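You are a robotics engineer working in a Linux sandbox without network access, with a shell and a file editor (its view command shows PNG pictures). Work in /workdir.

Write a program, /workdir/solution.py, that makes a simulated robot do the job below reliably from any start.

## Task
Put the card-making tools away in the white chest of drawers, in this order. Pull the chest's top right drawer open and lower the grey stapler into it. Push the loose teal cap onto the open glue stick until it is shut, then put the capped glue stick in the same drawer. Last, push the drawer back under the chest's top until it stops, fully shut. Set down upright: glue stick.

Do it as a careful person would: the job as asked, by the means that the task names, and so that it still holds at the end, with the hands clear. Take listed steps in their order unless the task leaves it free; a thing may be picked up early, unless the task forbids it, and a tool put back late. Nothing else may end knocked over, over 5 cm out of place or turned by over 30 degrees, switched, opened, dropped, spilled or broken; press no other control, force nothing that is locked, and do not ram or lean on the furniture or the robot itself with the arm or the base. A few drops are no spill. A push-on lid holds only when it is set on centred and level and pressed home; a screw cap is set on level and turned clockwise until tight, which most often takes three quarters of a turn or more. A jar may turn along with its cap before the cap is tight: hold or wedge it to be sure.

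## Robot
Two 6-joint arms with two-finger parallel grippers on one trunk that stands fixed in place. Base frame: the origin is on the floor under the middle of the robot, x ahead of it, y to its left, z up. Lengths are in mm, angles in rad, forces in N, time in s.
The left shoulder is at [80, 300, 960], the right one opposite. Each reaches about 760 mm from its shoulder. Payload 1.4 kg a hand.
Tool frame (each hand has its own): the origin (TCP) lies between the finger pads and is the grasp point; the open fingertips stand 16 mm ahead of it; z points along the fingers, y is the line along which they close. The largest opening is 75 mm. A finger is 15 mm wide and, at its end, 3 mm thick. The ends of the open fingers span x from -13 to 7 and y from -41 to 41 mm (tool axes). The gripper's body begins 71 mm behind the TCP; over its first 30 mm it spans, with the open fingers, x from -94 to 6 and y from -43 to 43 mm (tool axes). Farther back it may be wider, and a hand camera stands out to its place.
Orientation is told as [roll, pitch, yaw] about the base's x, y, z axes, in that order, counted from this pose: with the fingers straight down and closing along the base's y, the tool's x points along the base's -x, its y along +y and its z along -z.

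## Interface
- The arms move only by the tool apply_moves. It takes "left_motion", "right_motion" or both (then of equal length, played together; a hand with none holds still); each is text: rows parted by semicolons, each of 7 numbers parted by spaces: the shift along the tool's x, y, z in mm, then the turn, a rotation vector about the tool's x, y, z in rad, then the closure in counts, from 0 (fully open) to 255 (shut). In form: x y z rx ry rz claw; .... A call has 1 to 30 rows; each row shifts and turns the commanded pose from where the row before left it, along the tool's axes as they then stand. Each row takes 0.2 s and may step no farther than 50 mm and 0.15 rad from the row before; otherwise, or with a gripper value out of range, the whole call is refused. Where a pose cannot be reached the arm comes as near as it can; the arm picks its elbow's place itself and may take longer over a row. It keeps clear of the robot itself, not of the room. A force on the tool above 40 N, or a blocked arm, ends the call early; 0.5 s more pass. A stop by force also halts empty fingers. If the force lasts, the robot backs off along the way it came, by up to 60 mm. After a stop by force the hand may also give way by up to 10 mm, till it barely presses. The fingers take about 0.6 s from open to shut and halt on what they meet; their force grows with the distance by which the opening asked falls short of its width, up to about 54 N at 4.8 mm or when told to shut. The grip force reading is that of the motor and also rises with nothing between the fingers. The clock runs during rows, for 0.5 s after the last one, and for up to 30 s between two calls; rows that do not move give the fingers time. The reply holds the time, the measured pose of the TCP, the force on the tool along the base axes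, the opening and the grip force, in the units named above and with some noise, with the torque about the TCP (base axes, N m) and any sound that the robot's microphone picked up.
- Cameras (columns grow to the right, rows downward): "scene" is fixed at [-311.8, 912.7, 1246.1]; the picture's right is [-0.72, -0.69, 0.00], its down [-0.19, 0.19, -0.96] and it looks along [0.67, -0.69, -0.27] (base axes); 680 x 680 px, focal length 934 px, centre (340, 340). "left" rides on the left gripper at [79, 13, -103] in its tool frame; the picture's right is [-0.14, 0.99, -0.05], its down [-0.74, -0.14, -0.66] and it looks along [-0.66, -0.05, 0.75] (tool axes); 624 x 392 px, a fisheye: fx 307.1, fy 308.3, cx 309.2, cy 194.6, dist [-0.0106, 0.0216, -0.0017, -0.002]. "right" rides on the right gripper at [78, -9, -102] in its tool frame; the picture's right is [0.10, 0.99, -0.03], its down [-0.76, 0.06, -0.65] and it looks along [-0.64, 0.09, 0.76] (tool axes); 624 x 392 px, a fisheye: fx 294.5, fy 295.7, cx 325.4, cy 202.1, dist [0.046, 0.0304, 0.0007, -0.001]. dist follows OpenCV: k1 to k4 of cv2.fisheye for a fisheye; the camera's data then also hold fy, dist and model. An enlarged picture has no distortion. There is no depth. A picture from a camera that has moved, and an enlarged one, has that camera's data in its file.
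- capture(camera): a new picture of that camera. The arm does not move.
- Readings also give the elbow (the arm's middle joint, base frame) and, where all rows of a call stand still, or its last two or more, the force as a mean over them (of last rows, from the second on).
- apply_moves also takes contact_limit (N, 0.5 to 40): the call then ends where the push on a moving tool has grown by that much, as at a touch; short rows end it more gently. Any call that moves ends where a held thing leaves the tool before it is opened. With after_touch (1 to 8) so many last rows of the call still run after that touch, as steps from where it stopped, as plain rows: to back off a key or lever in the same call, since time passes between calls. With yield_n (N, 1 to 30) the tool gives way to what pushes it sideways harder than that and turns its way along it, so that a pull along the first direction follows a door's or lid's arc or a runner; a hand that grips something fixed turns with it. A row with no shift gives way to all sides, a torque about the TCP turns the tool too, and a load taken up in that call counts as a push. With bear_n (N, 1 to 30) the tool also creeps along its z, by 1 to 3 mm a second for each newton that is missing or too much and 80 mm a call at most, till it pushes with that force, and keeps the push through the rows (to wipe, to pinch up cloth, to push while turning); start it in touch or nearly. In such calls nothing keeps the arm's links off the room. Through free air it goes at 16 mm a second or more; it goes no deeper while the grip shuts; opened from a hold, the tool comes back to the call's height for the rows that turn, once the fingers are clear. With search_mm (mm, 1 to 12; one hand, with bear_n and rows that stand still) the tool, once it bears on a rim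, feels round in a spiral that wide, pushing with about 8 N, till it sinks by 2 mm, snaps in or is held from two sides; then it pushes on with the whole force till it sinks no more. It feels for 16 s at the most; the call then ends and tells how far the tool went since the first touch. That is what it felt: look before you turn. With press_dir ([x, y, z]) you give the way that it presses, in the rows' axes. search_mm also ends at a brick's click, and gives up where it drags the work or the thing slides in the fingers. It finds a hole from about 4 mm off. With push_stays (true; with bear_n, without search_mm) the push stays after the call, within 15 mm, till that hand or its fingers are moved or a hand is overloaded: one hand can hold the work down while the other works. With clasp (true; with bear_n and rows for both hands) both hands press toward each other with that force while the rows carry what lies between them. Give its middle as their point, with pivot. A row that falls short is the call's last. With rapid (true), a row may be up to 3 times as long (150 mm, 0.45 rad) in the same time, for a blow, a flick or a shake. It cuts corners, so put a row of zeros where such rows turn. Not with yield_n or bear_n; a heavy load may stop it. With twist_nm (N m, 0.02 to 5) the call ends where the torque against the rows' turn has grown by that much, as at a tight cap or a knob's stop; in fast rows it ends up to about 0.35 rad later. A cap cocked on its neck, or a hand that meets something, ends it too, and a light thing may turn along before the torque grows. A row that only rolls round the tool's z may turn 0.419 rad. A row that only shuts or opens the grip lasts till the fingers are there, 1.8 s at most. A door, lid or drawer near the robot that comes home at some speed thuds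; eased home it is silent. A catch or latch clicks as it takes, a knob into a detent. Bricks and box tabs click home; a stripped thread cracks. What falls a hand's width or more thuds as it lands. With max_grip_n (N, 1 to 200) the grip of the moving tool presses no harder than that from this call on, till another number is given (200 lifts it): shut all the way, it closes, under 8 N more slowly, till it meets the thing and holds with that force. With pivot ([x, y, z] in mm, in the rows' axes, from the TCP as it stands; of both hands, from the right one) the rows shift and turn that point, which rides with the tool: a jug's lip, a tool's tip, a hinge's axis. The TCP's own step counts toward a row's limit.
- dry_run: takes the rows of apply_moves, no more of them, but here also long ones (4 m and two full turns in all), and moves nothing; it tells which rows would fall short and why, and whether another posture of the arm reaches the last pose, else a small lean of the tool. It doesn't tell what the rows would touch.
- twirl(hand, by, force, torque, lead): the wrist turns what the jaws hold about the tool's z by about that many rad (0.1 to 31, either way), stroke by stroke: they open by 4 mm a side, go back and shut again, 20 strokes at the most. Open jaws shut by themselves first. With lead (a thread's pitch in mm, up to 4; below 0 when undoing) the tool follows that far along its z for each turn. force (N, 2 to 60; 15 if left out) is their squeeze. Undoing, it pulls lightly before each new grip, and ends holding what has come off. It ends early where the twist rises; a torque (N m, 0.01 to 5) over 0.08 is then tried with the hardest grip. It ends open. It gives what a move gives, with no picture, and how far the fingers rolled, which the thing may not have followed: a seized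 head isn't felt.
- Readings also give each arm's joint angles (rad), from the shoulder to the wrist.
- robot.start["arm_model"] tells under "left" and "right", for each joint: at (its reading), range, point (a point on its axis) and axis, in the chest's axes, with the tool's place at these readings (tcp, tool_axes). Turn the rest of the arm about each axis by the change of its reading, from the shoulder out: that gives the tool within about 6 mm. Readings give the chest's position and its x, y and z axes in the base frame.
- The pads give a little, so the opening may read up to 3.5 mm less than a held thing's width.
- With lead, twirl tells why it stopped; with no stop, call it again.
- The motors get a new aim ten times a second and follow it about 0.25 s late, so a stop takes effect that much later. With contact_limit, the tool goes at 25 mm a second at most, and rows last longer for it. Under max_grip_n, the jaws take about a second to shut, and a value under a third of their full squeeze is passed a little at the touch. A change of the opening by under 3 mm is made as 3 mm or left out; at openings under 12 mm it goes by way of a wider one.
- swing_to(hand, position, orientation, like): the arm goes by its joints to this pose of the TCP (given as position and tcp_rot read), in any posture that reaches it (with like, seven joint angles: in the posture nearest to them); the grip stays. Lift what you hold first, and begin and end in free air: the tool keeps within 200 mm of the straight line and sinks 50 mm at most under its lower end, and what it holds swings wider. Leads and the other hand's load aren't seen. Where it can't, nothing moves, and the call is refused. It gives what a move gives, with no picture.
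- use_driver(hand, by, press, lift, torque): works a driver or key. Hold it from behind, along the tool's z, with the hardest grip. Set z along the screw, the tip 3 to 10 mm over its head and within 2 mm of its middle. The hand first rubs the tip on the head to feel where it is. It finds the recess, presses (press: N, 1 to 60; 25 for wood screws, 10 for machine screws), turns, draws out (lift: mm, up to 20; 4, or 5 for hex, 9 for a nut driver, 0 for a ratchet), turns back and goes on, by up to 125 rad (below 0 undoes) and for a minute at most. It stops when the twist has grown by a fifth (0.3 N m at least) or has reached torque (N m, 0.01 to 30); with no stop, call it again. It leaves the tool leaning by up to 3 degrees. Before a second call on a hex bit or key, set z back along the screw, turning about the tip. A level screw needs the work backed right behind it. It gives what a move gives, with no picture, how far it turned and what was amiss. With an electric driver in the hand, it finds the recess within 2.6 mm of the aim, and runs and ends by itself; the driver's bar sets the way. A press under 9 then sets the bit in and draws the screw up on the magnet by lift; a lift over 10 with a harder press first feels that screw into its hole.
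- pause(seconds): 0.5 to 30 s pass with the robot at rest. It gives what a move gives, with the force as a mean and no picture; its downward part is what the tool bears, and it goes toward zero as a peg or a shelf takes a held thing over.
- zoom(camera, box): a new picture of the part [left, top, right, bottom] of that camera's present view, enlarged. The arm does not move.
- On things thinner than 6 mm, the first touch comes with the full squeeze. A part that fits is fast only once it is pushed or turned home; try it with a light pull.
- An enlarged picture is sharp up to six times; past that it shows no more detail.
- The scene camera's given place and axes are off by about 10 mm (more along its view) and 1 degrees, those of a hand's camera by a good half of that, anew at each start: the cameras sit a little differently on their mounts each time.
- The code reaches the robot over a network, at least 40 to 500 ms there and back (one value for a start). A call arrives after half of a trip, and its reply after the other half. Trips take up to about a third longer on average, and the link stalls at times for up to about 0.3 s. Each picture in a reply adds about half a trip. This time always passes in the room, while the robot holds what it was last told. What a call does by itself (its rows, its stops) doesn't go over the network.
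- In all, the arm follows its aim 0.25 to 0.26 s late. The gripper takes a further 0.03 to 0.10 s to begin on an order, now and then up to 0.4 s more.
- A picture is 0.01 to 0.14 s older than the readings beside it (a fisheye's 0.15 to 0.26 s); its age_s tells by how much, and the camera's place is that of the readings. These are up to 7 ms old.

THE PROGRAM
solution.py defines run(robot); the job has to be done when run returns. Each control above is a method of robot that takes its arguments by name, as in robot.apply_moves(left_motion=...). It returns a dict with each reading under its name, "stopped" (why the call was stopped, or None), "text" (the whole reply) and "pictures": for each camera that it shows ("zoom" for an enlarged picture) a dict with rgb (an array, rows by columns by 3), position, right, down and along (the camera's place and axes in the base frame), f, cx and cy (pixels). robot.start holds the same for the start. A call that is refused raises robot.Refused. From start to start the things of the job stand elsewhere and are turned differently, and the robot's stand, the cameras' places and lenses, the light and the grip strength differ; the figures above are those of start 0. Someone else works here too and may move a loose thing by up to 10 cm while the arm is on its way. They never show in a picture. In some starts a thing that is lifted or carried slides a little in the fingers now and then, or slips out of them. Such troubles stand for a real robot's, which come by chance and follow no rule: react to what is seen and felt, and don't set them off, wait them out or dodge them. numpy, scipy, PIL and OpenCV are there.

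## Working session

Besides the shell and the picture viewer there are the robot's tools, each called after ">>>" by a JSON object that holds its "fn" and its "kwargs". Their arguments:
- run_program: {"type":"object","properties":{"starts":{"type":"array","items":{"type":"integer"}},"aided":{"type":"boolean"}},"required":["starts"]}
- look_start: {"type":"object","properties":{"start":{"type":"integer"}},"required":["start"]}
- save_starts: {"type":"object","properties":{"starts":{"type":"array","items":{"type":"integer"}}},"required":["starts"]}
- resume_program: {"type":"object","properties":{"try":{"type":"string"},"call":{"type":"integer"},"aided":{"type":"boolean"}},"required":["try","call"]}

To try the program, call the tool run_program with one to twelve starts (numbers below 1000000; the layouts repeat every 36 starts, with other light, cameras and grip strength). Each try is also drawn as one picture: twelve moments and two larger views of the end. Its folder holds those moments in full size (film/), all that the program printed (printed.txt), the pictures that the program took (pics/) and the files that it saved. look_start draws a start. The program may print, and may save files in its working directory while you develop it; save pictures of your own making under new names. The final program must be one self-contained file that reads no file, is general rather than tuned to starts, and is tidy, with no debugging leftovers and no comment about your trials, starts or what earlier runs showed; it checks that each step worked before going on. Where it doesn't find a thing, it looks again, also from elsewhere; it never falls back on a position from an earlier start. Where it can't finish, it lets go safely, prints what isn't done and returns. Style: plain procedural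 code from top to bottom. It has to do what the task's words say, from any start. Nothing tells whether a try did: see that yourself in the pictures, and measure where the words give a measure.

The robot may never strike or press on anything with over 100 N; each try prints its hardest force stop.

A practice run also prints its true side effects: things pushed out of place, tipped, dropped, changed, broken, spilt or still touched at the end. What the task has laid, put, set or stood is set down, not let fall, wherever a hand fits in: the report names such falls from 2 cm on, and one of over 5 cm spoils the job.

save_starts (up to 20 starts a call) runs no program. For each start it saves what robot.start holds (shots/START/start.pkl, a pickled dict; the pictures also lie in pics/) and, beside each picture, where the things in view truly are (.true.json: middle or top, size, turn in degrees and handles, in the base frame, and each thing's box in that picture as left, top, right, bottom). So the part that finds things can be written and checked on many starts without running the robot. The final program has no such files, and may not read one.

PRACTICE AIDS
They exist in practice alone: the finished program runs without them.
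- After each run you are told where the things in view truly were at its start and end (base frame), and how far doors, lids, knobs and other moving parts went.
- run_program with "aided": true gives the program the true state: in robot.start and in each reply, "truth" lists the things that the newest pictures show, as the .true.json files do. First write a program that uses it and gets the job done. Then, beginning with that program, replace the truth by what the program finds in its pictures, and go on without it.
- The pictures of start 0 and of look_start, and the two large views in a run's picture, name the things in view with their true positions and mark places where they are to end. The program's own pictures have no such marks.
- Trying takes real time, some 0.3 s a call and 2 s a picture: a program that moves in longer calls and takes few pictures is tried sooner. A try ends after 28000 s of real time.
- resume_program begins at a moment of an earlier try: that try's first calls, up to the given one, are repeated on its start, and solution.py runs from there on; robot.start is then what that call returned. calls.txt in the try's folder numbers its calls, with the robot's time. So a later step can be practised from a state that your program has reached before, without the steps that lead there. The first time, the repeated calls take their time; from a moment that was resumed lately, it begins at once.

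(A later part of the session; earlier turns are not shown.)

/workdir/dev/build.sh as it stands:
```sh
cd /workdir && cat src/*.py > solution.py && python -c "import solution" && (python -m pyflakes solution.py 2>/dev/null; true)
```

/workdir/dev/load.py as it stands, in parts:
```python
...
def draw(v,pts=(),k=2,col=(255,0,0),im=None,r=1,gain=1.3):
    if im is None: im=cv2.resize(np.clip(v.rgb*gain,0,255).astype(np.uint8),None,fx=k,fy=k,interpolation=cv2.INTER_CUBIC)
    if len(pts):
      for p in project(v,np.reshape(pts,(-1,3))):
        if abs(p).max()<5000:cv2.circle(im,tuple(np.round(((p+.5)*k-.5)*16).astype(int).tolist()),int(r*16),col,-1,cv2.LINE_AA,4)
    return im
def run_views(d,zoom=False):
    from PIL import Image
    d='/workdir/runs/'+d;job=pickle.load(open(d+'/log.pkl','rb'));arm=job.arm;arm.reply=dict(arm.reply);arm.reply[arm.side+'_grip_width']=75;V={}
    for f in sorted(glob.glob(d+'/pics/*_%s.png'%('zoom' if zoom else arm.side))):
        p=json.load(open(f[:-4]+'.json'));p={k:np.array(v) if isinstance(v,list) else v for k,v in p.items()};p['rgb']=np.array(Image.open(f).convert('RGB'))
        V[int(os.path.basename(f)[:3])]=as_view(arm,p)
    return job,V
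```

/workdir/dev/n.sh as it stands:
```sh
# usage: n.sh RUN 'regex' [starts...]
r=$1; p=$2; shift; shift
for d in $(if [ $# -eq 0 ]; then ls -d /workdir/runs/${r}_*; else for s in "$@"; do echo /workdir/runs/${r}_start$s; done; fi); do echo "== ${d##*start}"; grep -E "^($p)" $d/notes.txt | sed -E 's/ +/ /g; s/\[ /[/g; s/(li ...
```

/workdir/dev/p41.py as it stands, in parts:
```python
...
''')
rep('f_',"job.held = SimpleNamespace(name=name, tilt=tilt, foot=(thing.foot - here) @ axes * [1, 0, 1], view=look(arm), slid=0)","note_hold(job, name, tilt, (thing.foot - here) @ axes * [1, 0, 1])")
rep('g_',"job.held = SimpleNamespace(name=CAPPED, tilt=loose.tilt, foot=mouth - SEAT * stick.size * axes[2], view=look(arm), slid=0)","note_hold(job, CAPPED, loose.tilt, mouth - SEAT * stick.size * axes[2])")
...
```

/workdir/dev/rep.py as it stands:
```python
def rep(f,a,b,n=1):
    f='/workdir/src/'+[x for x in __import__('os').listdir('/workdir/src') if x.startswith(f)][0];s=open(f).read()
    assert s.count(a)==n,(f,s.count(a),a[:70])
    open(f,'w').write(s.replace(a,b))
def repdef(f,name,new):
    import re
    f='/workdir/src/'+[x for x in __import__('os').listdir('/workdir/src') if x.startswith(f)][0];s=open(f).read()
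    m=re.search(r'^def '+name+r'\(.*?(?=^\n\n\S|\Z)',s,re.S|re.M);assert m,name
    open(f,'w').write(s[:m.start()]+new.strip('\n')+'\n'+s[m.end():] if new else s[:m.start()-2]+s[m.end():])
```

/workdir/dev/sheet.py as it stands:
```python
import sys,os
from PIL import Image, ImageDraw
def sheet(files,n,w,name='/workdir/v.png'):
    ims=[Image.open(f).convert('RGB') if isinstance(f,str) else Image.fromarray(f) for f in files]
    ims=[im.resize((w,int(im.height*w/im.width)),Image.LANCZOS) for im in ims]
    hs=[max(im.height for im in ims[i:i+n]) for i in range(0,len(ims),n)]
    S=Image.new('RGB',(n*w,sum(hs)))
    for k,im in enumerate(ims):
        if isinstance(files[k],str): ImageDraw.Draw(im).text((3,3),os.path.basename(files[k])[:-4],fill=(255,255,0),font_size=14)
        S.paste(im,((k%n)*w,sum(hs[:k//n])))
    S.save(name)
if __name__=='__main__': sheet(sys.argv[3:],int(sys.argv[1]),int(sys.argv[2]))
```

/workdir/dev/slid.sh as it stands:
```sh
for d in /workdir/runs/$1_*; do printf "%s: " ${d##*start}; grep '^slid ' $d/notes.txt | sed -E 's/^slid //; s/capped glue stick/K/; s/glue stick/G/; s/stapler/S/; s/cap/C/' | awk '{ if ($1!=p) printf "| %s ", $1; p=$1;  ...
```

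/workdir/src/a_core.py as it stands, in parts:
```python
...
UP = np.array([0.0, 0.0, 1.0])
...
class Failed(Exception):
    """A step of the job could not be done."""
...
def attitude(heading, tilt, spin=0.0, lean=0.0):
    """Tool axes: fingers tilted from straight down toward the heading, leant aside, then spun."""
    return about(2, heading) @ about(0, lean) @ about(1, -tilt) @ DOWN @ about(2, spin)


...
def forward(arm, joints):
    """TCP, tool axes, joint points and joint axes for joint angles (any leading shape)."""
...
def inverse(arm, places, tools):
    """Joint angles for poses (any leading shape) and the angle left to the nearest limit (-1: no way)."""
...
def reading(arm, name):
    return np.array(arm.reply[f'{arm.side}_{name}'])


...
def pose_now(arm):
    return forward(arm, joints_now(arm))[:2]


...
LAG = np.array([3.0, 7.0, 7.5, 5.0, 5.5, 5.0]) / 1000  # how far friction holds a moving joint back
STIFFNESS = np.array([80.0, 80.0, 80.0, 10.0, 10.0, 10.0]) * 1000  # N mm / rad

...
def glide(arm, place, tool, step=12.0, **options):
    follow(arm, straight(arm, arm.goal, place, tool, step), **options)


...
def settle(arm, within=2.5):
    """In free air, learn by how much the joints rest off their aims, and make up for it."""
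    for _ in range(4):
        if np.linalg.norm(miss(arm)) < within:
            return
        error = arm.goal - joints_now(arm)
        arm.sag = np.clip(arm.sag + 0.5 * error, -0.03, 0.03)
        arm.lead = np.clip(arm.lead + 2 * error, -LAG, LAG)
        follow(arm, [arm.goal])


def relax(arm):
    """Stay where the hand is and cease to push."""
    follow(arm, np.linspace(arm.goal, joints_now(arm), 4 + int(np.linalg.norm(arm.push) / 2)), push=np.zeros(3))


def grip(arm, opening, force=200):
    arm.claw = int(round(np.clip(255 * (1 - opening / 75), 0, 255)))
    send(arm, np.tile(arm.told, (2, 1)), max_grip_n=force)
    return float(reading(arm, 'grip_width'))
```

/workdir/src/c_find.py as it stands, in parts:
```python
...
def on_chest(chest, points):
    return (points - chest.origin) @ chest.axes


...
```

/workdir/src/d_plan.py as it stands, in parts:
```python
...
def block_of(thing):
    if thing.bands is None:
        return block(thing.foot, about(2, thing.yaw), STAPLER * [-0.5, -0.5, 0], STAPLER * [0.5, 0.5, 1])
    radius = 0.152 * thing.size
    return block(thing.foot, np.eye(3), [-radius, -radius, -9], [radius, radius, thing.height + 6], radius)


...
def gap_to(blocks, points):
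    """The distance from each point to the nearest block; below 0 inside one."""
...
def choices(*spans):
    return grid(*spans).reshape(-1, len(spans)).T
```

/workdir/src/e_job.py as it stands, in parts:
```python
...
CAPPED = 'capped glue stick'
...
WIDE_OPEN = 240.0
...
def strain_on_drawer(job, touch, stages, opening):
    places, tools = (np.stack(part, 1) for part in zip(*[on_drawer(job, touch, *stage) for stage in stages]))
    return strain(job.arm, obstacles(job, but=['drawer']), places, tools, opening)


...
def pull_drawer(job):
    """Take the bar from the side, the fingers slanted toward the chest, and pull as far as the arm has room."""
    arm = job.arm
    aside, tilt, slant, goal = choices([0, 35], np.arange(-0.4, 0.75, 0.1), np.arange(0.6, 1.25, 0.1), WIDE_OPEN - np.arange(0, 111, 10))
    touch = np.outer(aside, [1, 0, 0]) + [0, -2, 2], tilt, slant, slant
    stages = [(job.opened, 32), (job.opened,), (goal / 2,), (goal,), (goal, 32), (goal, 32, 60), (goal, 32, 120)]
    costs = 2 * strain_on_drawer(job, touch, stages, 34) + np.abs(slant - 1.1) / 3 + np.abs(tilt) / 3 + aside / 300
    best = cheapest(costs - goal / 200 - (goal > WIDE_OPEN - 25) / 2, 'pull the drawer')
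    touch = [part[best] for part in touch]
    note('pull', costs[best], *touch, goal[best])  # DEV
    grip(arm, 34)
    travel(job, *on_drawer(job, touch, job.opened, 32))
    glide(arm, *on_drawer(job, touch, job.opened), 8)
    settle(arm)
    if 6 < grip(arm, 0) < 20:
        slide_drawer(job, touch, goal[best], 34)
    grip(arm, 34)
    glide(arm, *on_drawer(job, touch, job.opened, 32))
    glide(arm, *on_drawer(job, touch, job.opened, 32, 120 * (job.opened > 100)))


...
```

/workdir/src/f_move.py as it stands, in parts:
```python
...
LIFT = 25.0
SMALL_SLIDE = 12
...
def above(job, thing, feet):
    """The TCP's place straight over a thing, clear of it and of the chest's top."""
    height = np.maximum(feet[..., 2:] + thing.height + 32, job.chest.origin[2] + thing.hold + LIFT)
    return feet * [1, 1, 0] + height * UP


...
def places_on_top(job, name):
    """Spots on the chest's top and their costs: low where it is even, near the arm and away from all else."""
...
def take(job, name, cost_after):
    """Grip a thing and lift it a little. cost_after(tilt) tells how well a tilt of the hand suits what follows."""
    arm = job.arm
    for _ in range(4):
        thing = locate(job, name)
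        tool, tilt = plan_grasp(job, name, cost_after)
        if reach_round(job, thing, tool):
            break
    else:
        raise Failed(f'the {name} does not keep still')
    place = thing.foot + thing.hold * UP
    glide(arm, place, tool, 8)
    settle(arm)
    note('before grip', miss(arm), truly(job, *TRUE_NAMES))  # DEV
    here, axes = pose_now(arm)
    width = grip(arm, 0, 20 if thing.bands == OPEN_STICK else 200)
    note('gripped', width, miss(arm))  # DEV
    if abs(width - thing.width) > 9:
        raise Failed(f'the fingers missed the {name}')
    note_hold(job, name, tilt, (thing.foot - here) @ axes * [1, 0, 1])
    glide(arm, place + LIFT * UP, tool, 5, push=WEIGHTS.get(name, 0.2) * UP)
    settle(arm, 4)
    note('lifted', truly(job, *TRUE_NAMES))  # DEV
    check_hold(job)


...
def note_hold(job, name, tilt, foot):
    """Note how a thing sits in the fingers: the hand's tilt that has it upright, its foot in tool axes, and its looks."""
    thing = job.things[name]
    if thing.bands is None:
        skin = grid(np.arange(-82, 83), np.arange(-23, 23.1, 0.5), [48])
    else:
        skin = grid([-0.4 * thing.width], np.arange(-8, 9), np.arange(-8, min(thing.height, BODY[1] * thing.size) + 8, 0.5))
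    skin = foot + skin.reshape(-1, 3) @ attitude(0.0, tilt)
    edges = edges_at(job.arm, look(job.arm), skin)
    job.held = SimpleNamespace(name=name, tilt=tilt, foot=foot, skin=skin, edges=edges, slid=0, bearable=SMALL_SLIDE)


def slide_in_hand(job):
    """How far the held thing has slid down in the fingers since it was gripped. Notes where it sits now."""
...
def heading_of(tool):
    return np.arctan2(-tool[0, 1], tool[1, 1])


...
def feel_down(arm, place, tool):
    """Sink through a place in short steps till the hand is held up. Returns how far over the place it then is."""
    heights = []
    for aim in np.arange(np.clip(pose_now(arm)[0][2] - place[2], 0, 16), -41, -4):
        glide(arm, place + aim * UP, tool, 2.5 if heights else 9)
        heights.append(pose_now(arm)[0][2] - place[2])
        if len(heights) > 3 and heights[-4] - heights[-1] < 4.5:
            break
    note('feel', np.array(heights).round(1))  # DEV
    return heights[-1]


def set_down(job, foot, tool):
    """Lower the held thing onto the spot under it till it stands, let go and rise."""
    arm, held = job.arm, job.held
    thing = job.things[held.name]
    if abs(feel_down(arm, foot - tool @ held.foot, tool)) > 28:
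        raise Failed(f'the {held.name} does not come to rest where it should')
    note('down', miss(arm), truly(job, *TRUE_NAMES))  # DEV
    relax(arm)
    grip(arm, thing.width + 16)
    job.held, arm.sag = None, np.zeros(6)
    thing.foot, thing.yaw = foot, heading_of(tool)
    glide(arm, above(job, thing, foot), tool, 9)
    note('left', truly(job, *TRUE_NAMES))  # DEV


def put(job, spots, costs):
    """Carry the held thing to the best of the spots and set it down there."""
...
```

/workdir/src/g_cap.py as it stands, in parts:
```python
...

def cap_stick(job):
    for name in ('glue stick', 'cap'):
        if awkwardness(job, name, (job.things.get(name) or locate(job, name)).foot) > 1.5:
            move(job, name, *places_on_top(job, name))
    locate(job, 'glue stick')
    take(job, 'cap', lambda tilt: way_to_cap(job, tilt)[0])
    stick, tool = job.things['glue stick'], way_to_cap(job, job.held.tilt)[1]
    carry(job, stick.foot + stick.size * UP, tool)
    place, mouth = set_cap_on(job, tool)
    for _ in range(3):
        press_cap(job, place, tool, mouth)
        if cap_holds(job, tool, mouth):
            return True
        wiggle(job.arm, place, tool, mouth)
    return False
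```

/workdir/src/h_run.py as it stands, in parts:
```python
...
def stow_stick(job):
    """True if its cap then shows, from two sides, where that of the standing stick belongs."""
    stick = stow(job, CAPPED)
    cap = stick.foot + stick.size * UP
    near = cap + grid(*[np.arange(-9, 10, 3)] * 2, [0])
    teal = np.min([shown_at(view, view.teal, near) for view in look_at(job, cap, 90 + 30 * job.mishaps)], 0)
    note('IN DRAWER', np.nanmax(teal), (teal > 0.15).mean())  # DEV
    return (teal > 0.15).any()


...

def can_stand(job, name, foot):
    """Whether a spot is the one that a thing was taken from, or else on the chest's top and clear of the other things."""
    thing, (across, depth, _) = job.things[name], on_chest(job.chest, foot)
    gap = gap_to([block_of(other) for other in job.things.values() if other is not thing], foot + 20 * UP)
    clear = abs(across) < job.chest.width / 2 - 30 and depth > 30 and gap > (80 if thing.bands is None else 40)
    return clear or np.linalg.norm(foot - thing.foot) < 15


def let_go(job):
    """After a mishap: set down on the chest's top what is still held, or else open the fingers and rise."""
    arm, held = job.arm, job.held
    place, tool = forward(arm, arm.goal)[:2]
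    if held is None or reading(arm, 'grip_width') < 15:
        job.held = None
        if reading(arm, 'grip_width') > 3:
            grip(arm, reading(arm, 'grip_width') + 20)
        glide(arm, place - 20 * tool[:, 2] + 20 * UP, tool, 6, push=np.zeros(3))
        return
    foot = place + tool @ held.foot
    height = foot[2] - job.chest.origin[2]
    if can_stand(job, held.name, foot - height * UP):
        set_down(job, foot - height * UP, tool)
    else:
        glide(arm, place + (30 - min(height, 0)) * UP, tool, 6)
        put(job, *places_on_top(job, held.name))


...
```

View /workdir/v.png

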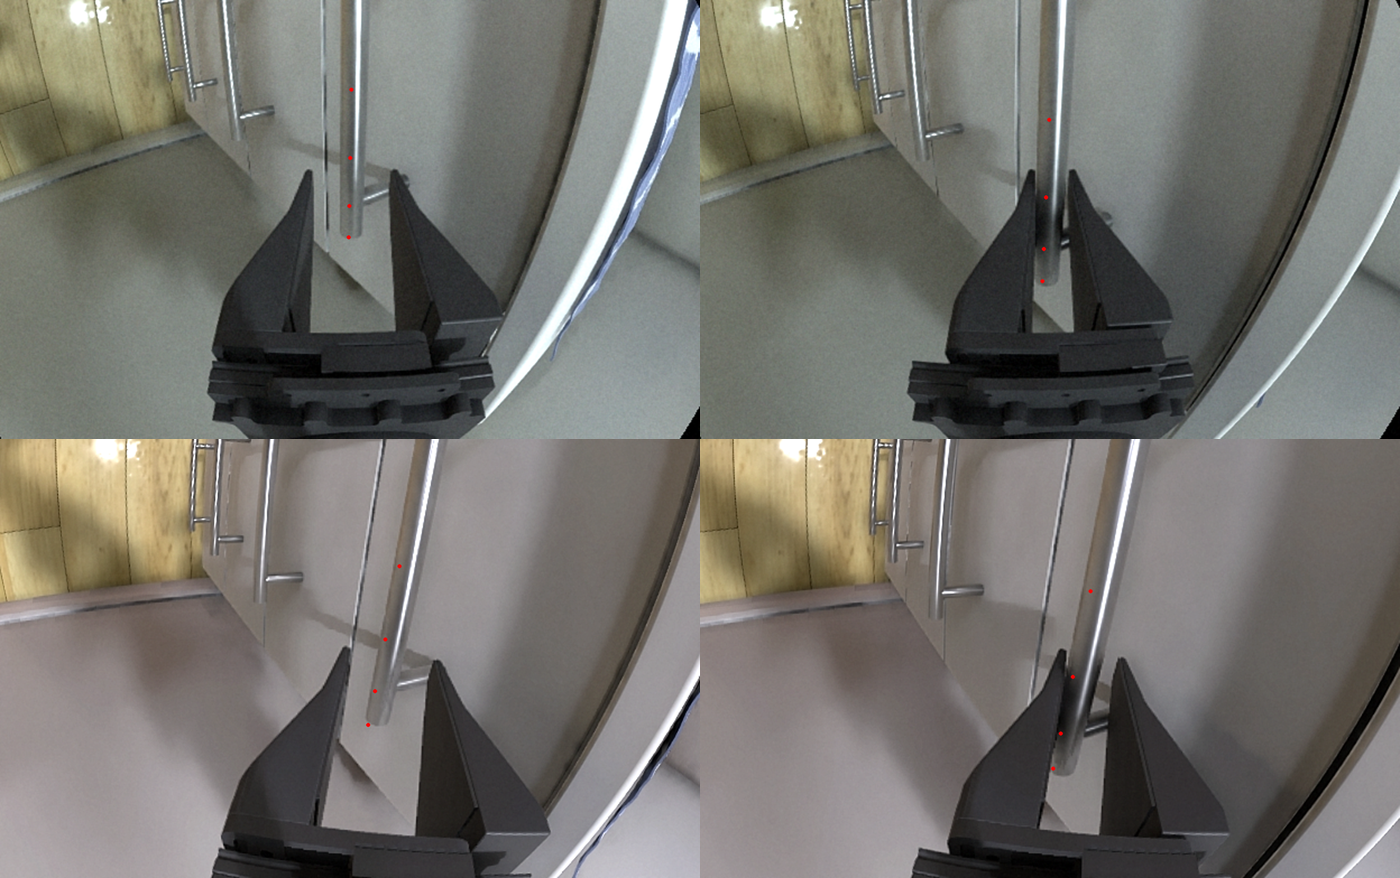

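```bash
cd /workdir/dev; cat > t35.py <<'E'
from load import *
for d in sorted(glob.glob('/workdir/runs/0[12]*/log.pkl')):
    try: job=pickle.load(open(d,'rb'));job.chest.origin;job.idle_arm.goal
    except Exception: continue
    if job.arm.side!='right':continue
    job.things={};job.opened=0;out=d.split('/')[-2]
    for A in (0,10,20,35):
        aside, tilt, slant, goal = choices([A], np.arange(-0.4, 0.75, 0.1), np.arange(0.6, 1.25, 0.1), WIDE_OPEN - np.arange(0, 111, 10))
        touch = np.outer(aside, [1, 0, 0]) + [0, -2, 2], tilt, slant, slant
        stages = [(job.opened, 32), (job.opened,), (goal / 2,), (goal,), (goal, 32), (goal, 32, 60), (goal, 32, 120)]
        costs = 2 * strain_on_drawer(job, touch, stages, 34) + np.abs(slant - 1.1) / 3 + np.abs(tilt) / 3 + aside / 300
        b=(costs - goal / 200 - (goal > WIDE_OPEN - 25) / 2).argmin()
        out+=' | %d: %.2f t%.1f s%.1f g%d'%(A,costs[b],tilt[b],slant[b],goal[b])
    print(out)
E
python3 t35.py | tail -14; cd ..; W=120 sh dev/n.sh 022 'slid |MISHAP|IN DR|put|carry|feel' 129 | head -30; sh dev/slid.sh 022
```

```text
016_start41 | 0: 0.18 t-0.0 s0.6 g170 | 10: 0.28 t-0.2 s0.6 g190 | 20: 0.28 t-0.1 s0.6 g190 | 35: 0.33 t-0.0 s0.6 g200
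016_start42 | 0: 0.25 t-0.2 s0.6 g160 | 10: 0.28 t-0.2 s0.6 g170 | 20: 0.28 t-0.1 s0.6 g170 | 35: 0.34 t-0.0 s0.6 g180
016_start53 | 0: 0.52 t-0.3 s0.6 g130 | 10: 0.78 t-0.2 s0.6 g130 | 20: 0.45 t-0.2 s0.6 g130 | 35: 0.33 t-0.1 s0.6 g130
017_start100 | 0: 0.48 t-0.3 s0.6 g230 | 10: 0.28 t-0.2 s0.6 g220 | 20: 0.29 t-0.1 s0.6 g220 | 35: 0.29 t-0.0 s0.6 g220
017_start41 | 0: 0.26 t-0.2 s0.6 g190 | 10: 0.21 t-0.0 s0.6 g180 | 20: 0.28 t-0.1 s0.6 g190 | 35: 0.30 t-0.0 s0.6 g200
021_start120 | 0: 0.25 t-0.2 s0.6 g160 | 10: 0.32 t-0.2 s0.6 g180 | 20: 0.28 t-0.1 s0.6 g170 | 35: 0.29 t-0.0 s0.6 g170
022_start123 | 0: 0.28 t-0.2 s0.6 g170 | 10: 0.28 t-0.2 s0.6 g180 | 20: 0.28 t-0.1 s0.6 g170 | 35: 0.35 t-0.1 s0.6 g190
022_start125 | 0: 0.38 t-0.3 s0.6 g130 | 10: 0.58 t-0.2 s0.6 g130 | 20: 0.46 t-0.2 s0.6 g130 | 35: 0.33 t-0.1 s0.6 g130
022_start126 | 0: 0.28 t-0.2 s0.6 g190 | 10: 0.29 t-0.2 s0.6 g200 | 20: 0.69 t-0.2 s0.6 g220 | 35: 0.55 t-0.1 s0.6 g220
022_start128 | 0: 0.55 t-0.3 s0.6 g220 | 10: 0.70 t-0.2 s0.6 g220 | 20: 0.82 t-0.2 s0.6 g230 | 35: 0.49 t-0.1 s0.6 g220
022_start129 | 0: 0.46 t-0.3 s0.6 g220 | 10: 0.76 t-0.2 s0.6 g220 | 20: 0.66 t-0.2 s0.6 g230 | 35: 0.38 t-0.1 s0.6 g220
022_start131 | 0: 0.25 t-0.2 s0.6 g170 | 10: 0.29 t-0.2 s0.6 g180 | 20: 0.28 t-0.1 s0.6 g170 | 35: 0.29 t-0.0 s0.6 g180
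023_start123 | 0: 0.25 t-0.2 s0.6 g160 | 10: 0.28 t-0.2 s0.6 g170 | 20: 0.28 t-0.1 s0.6 g170 | 35: 0.36 t-0.1 s0.6 g190
023_start128 | 0: 0.55 t-0.3 s0.6 g220 | 10: 0.75 t-0.2 s0.6 g220 | 20: 0.82 t-0.2 s0.6 g230 | 35: 0.49 t-0.1 s0.6 g220
== 129
slid stapler 0 0.66 0.39
put 0.15 0.1 [-0 150 -50.] 0.43
carry 0.01 0 50 0 0.5
slid stapler 0 0.41 0.32
slid stapler 13 0.09 0.08
MISHAP stow_stapler the stapler slid in the fingers 
MISHAP let go the arm has no room to set the stapler down
put 0.18 0.1 [-0 140 -50.] 0.32
carry 0.21 0 0 0 0.5
slid stapler 1 0.04 0.04
slid stapler 29 0.07 0.06
feel [24.1 20.7 17.3 17.1 16.9]
IN DRAWER 0.6
slid glue stick 0 0.73 0.2
put 1.46 0.6 [-339 280 107.] 1.83
carry 0 0 0 0 0.5
slid glue stick 0 0.71 0.19
slid glue stick 0 0.63 0.17
feel [26.2 23.1 17.5 12.7 8.2 5.2 2 2.1 1.8]
slid cap 0 0.56 0.11
put 1.86 0.7 [-499 280 107.] 2.09
carry 0.07 0 0 0 0.5
slid cap 0 0.54 0.15
feel [13.4 13.6 11.4 4.9 4.7 0.8 0.1 -0.2 -0.1]
slid cap 0 0.61 0.13
carry 0.06 0 0 0 0.5
slid cap 0 0.56 0.12
slid cap 0 0.63 0.21
slid capped glue stick 0 0.83 0.26
121: | S .. 1(0.44/0.05)  1(0.4/0.03) | G ...| C ...| K ....
122: | S .. -2(0.56/0.11)  -2(0.62/0.14) | C ...| K ....
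123: 
124: | S .....| G ...| C ...| K  0(0.74/0.47) ...
125: | S ....| G  20(0.67/0.3)  18(0.63/0.35) ...| C ....| K .....
126: | S ... 0(0.37/0.24)  0(0.44/0.28) | G ....| C ....| K .....
127: | S . -1(0.32/0.23)  1(0.21/0.19)  -5(0.21/0.18) | C ...| K .....
128: 
129: | S . 0(0.41/0.32)  13(0.09/0.08)  1(0.04/0.04)  29(0.07/0.06) | G ...| C .....| K ......
130: | S . -1(0.51/0.19)  1(0.34/0.15)  2(0.34/0.17) | G ..| C ...| K .....
131: | S . -5(0.4/0.17)  -5(0.37/0.1) ..| G ...| C ...| K .....
132: | S . -1(0.64/0.31) . -1(0.46/0.12) | G ...| C ...| K ....
```

```bash
cd /workdir; ls runs/022_start129/pics | grep png | tr '\n' ' ' | sed 's/_right.png//g' | cut -c90-; echo; ls runs/022_start127/pics | grep png | tr '\n' ' ' | sed 's/_left.png//g' | cut -c80-; W=120 sh dev/n.sh 022 'IN DR|put|feel|in hand|move' 129 127| grep -A12 "^==" 
```

```text
6 078 082 084 088 090 093 095 099 102 115 117 120 122 124 127 133 136 141 143 146 148 152_zoom.png 169 171 174 176 181 183 185 187_zoom.png 204 206 208 210 214 216 219 222 224 226 227_zoom.png 231_zoom.png 234_zoom.png 237_zoom.png 253 256 257_zoom.png 259 261 263 265 267 272_zoom.png 285 288 292 294 298 301 305 307 311 313 

 066 068 072 075 083 086 091 094 096 099 101 115 117 120 122 124 127 130 132 137 139 141 143 144_zoom.png 148_zoom.png 151_zoom.png 154_zoom.png 158_zoom.png 176 178 179_zoom.png 182 184 186 188 189_zoom.png 204 206 249 251 
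== 129
move stapler 0.1 0.74 0.89
put 0.15 0.1 [-0 150 -50.] 0.43
put 0.18 0.1 [-0 140 -50.] 0.32
feel [24.1 20.7 17.3 17.1 16.9]
IN DRAWER 0.6
move glue stick 0.6 0.16 1.62
put 1.46 0.6 [-339 280 107.] 1.83
in hand 0.77 [2.83 0.33 -2.79] 0.06 
feel [26.2 23.1 17.5 12.7 8.2 5.2 2 2.1 1.8]
move cap 0.7 0.25 2.11
put 1.86 0.7 [-499 280 107.] 2.09
in hand 0.85 [-0.38 0.58 -1.69] 0.02 
--
== 127
move stapler 0.3 0.01 0.47
put 0.46 0.3 [26 170 -50.] 0.48
feel [17.1 12.4 11.5 11.1 10.5]
IN DRAWER 0.5
move cap 0.4 0.05 0.09
in hand 0.76 [2.16 0.37 -1.19] 0.04 
put 0.25 0.44 [52 120 -50.] 1.16
in hand 0.71 [0.14 0.06 -0.13] 0.01 
feel [18.1 14.2 10.3 6.4 4 3.7 3.4]
IN DRAWER 0.51 0.92
```

```bash
cd /workdir; ls runs/022_start129/pics | grep png | tr '\n' ' ' | sed 's/_right.png//g' | cut -c70-110;  python3 dev/sheet.py 4 350 runs/022_start129/pics/{088,093,095,102,115,117,285,288}_right.png runs/022_start129/pics/{272_zoom,267_right,311_right,313_right}.png runs/022_start127/pics/{091,096,099,101}_left.png
```

```text
6 029 031 070 073 076 078 082 084 088 090
```

View /workdir/v.png

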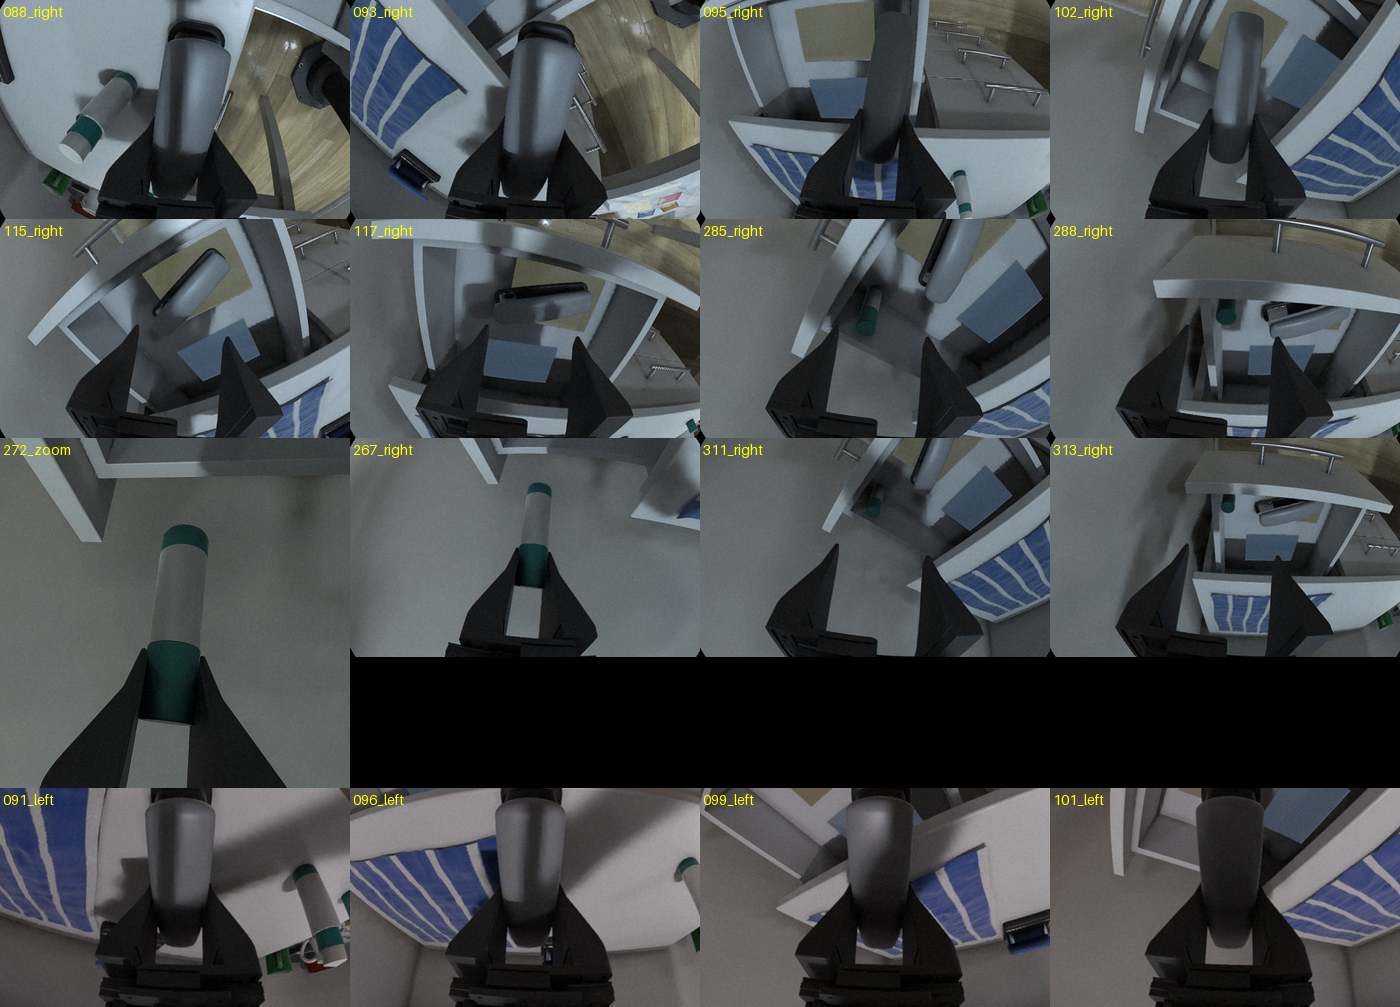

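```bash
cd /workdir/dev; grep "IN DR" ../runs/022_start129/notes.txt | tr '\n' ' '; tail -22 ../runs/022_start129/notes.txt | head -11| cut -c1-120; cat > t36.py <<'E'
from load import *
from sheet import sheet
job,V=run_views('022_start129');st=job.things[CAPPED]
sheet([draw(V[k],[st.foot,st.foot+st.size*UP],r=3,gain=1.6) for k in (285,288)],2,700)
E
python3 t36.py
```

```text
IN DRAWER 0.6 IN DRAWER 0.02 0. IN DRAWER 0.04 0. IN DRAWER 0.03 0. IN DRAWER 0.03 0. IN DRAWER 0.03 0. STEP stow_stick
put 0.24 0.73 [104. 140. -50.] -0.27
carry 0. 0. 0. 0. 0.5
slid capped glue stick 0 0.77 0.22
slid capped glue stick 0 0.66 0.09
slid capped glue stick 0 0.67 0.24
slid capped glue stick 0 0.75 0.23
slid capped glue stick 0 0.75 0.23
in hand 0.74 [-0.18  0.54  0.93] -0. 
feel [22.4 18.1 14.9 12.7 12.7 12.4]
down [ 13.01  -8.71 -16.41] 
```

View /workdir/v.png

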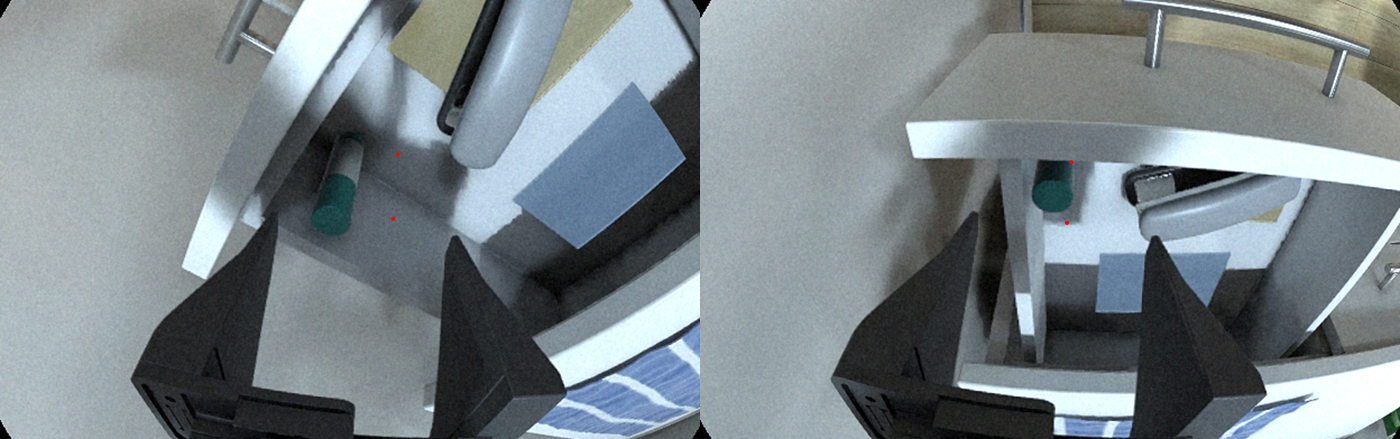

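```bash
cd /workdir/dev; ls ../runs/022_start129/film | tr '\n' ' '; grep -n "zoom" ../runs/022_start129/calls.txt | tail -1; sed -n 226,246p ../runs/022_start129/calls.txt | cut -c1-100 | tr '\n' ';'; cat > t37.py <<'E'
from load import *
job,V=run_views('022_start129');st=job.things[CAPPED];arm=job.arm
print(arm.limits.round(2),arm.offsets.round(3))
tool=attitude(st.yaw,0.73);print('plan',inverse(arm,st.foot+st.hold*UP,tool)[0].round(3),st.foot.round(),job.opened)
_,Z=run_views('022_start129',True)
for v in [V[k] for k in (261,263,265,267)]+[Z[272]]:
    p,R,pts,_=forward(arm,v.read+arm.offsets);print((v.read+arm.offsets).round(3),p.round(),on_chest(job.chest,p).round(),on_chest(job.chest,pts[2:5]).round().tolist())
E
python3 t37.py
```

```text
00_0s.png 01_26s.png 02_57s.png 03_83s.png 04_111s.png 05_136s.png 06_168s.png 07_206s.png 08_259s.png 09_323s.png 10_383s.png 11_458s.png 237:237 378.4 s zoom
226 366.4 s capture;227 368.9 s apply_moves;228 369.0 s capture;229 371.6 s apply_moves;230 371.6 s capture;231 374.0 s apply_moves;232 374.1 s capture;233 375.2 s apply_moves;234 376.2 s apply_moves;235 377.2 s apply_moves;236 378.2 s apply_moves;237 378.4 s zoom;238 383.1 s apply_moves;239 384.3 s apply_moves;240 385.5 s apply_moves;241 386.7 s apply_moves;242 387.9 s apply_moves;243 389.1 s apply_moves;244 390.8 s apply_moves;245 392.0 s apply_moves;246 396.6 s apply_moves;[[-2.58 -1.54  0.03 -1.54  0.03 -2.06]
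 [ 3.02  2.06  3.05  1.54  3.11  2.06]] [ 0.    0.    0.01 -0.02 -0.01  0.07]
plan [-1.16  0.99  1.33  0.62  2.28  1.28] [ 185. -781.  683.] 214.0
[-0.64  0.44  1.59  0.54  1.94  0.43] [ 412. -618.  924.] [ 13. -25.  84.] [[-19.0, -365.0, 359.0], [-27.0, -119.0, 304.0], [-29.0, -46.0, 263.0]]
[-0.82  0.45  1.53  0.69  2.13  0.7 ] [ 327. -676.  934.] [112. -55.  94.] [[4.0, -365.0, 358.0], [39.0, -119.0, 315.0], [49.0, -51.0, 267.0]]
[-1.01  0.59  1.3   0.95  2.27  1.02] [ 239. -734.  938.] [212. -88.  98.] [[40.0, -342.0, 340.0], [124.0, -104.0, 321.0], [144.0, -48.0, 262.0]]
[-1.17  0.81  0.92  1.26  2.33  1.27] [ 175. -777.  941.] [ 286. -111.  101.] [[85.0, -312.0, 302.0], [203.0, -90.0, 324.0], [226.0, -46.0, 257.0]]
[-1.16  0.81  0.94  1.25  2.3   1.28] [ 180. -776.  935.] [ 282. -107.   95.] [[84.0, -312.0, 303.0], [202.0, -90.0, 321.0], [225.0, -46.0, 254.0]]
```

```bash
cd /workdir/dev; cat >> t37.py <<'E'
g=inverse(arm,np.r_[st.foot[:2],job.chest.origin[2]+st.hold+LIFT],tool)[0]
print('goal',g.round(3),st.hold,on_chest(job.chest,forward(arm,g)[0]).round())
for v in (V[267],Z[272]):print((g-v.read-arm.offsets).round(3))
E
python3 t37.py | tail -3; cd ..; grep -h "^down" runs/02[12]_*/notes.txt | cut -c6-28 | tr -d '[]' | awk '{printf "%.0f ", sqrt($1*$1+$2*$2)}'; python3 - <<'E'
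from PIL import Image
im=Image.open('/workdir/runs/022_start129/film/10_383s.png');print(im.size);im.save('/workdir/v.png')
E
```

```text
goal [-1.16  0.8   0.94  1.21  2.28  1.28] 71.06199156134913 [ 283. -100.   96.]
[ 0.   -0.01  0.03 -0.05 -0.04  0.01]
[-0.   -0.01  0.01 -0.04 -0.02 -0.  ]
5 8 4 1 7 5 2 7 7 2 2 4 9 5 2 5 0 6 4 1 1 3 6 3 2 6 2 3 1 2 2 7 5 5 3 5 8 4 0 2 7 6 7 16 2 6 3 7 6 3 5 8 8 (640, 400)
```

View /workdir/v.png

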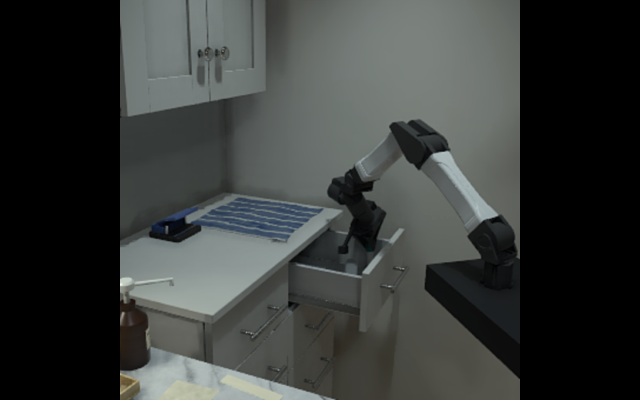

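```bash
cd /workdir/dev && cat > p42.py <<'E'
from rep import *
rep('a_','np.clip(arm.sag + 0.5 * error, -0.03, 0.03)','np.clip(arm.sag + 0.5 * error, -MOST_SAG, MOST_SAG)')
rep('a_','STIFFNESS = np','MOST_SAG = np.array([0.03, 0.03, 0.03, 0.07, 0.07, 0.07])\nSTIFFNESS = np')
rep('e_','choices([0, 35],','choices([0, 15],')
rep('e_','np.abs(tilt) / 3 + aside / 300','np.abs(tilt) / 3 + aside * job.mishaps')
rep('e_','6 < grip(arm, 0) < 20','6 < grip(arm, 0) < 25')
repdef('h_','can_stand','')
repdef('f_','check_hold','''
def spot_below(job):
    """The spot on the chest's top straight under the held thing, or None if it can't be set down there."""
    thing, (place, tool) = job.things[job.held.name], forward(job.arm, job.arm.goal)[:2]
    foot = np.r_[(place + tool @ job.held.foot)[:2], job.chest.origin[2]]
    across, depth, _ = on_chest(job.chest, foot)
    gap = gap_to([block_of(other) for other in job.things.values() if other is not thing], foot + 20 * UP)
    clear = abs(across) < job.chest.width / 2 - 30 and depth > 30 and gap > (80 if thing.bands is None else 40)
    return foot if clear or np.linalg.norm(foot - thing.foot) < 15 else None


def check_hold(job):
    """Allow for a slide in the fingers. After a large one the thing is to be gripped anew, where it can be set down."""
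    if slide_in_hand(job) > SMALL_SLIDE and spot_below(job) is not None:
        raise Failed(f'the {job.held.name} slid in the fingers')
''')
rep('f_',', slid=0, bearable=SMALL_SLIDE)',', slid=0)')
rep('f_','''    if abs(feel_down(arm, foot - tool @ held.foot, tool)) > 28:''','''    if not -40 < feel_down(arm, foot - tool @ held.foot, tool) < (45 if thing.bands is None else 25):''')
rep('f_','0, 16), -41, -4)','0, 16), -55, -4)')
rep('f_','''    relax(arm)
    grip(arm, thing.width + 16)
    job.held, arm.sag = None, np.zeros(6)
    thing.foot, thing.yaw = foot, heading_of(tool)
    glide(arm, above(job, thing, foot), tool, 9)
''','''    relax(arm)
    place, tool = pose_now(arm)
    grip(arm, thing.width + 16)
    thing.foot, thing.yaw = np.r_[(place + tool @ held.foot)[:2], foot[2]], heading_of(tool)
    job.held = None
    glide(arm, np.r_[place[:2], above(job, thing, foot)[2]], tool, 9)
    arm.sag = np.zeros(6)
''')
repdef('h_','let_go','''
def let_go(job):
    """After a mishap: set down on the chest's top what is still held, or else open the fingers and rise."""
    arm, held = job.arm, job.held
    place, tool = forward(arm, arm.goal)[:2]
    if held is None or reading(arm, 'grip_width') < 15:
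        job.held = None
        if reading(arm, 'grip_width') > 3:
            grip(arm, reading(arm, 'grip_width') + 20)
        glide(arm, place - 20 * tool[:, 2] + 20 * UP, tool, 6, push=np.zeros(3))
    elif spot_below(job) is not None:
        set_down(job, spot_below(job), tool)
    else:
        under_top = max(job.chest.origin[2] - (place + tool @ held.foot)[2], 0)
        glide(arm, place + (under_top + 30) * UP, tool, 6)
        put(job, *places_on_top(job, held.name))
''')
rep('h_','np.arange(-9, 10, 3)','np.arange(-45, 46, 3)')
rep('g_','''def cap_stick(job):
''','''def cap_stick(job):
    if job.held:
        let_go(job)
''')
E
python3 p42.py; grep -n "def relax" -A4 ../src/a_core.py
```

```text
216:def relax(arm):
217-    """Stay where the hand is and cease to push."""
218-    follow(arm, np.linspace(arm.goal, joints_now(arm), 4 + int(np.linalg.norm(arm.push) / 2)), push=np.zeros(3))
219-
220-
```

```bash
cd /workdir/dev && cat > p43.py <<'E'
from rep import *
rep('f_','''    relax(arm)
    place, tool = pose_now(arm)
    grip(arm, thing.width + 16)
    thing.foot, thing.yaw = np.r_[(place + tool @ held.foot)[:2], foot[2]], heading_of(tool)
    job.held = None
    glide(arm, np.r_[place[:2], above(job, thing, foot)[2]], tool, 9)
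''','''    glide(arm, forward(arm, arm.goal)[0] + 7 * UP, tool, 2.5)
    place, axes = pose_now(arm)
    grip(arm, thing.width + 16)
    thing.foot, thing.yaw = np.r_[(place + axes @ held.foot)[:2], foot[2]], heading_of(axes)
    job.held = None
    glide(arm, above(job, thing, foot), tool, 9)
''')
E
python3 p43.py; cd ..; sh dev/build.sh; rm -rf runs/00[1-6]*/pics runs/01[0-6]*/film
```

```text
(no output)
```

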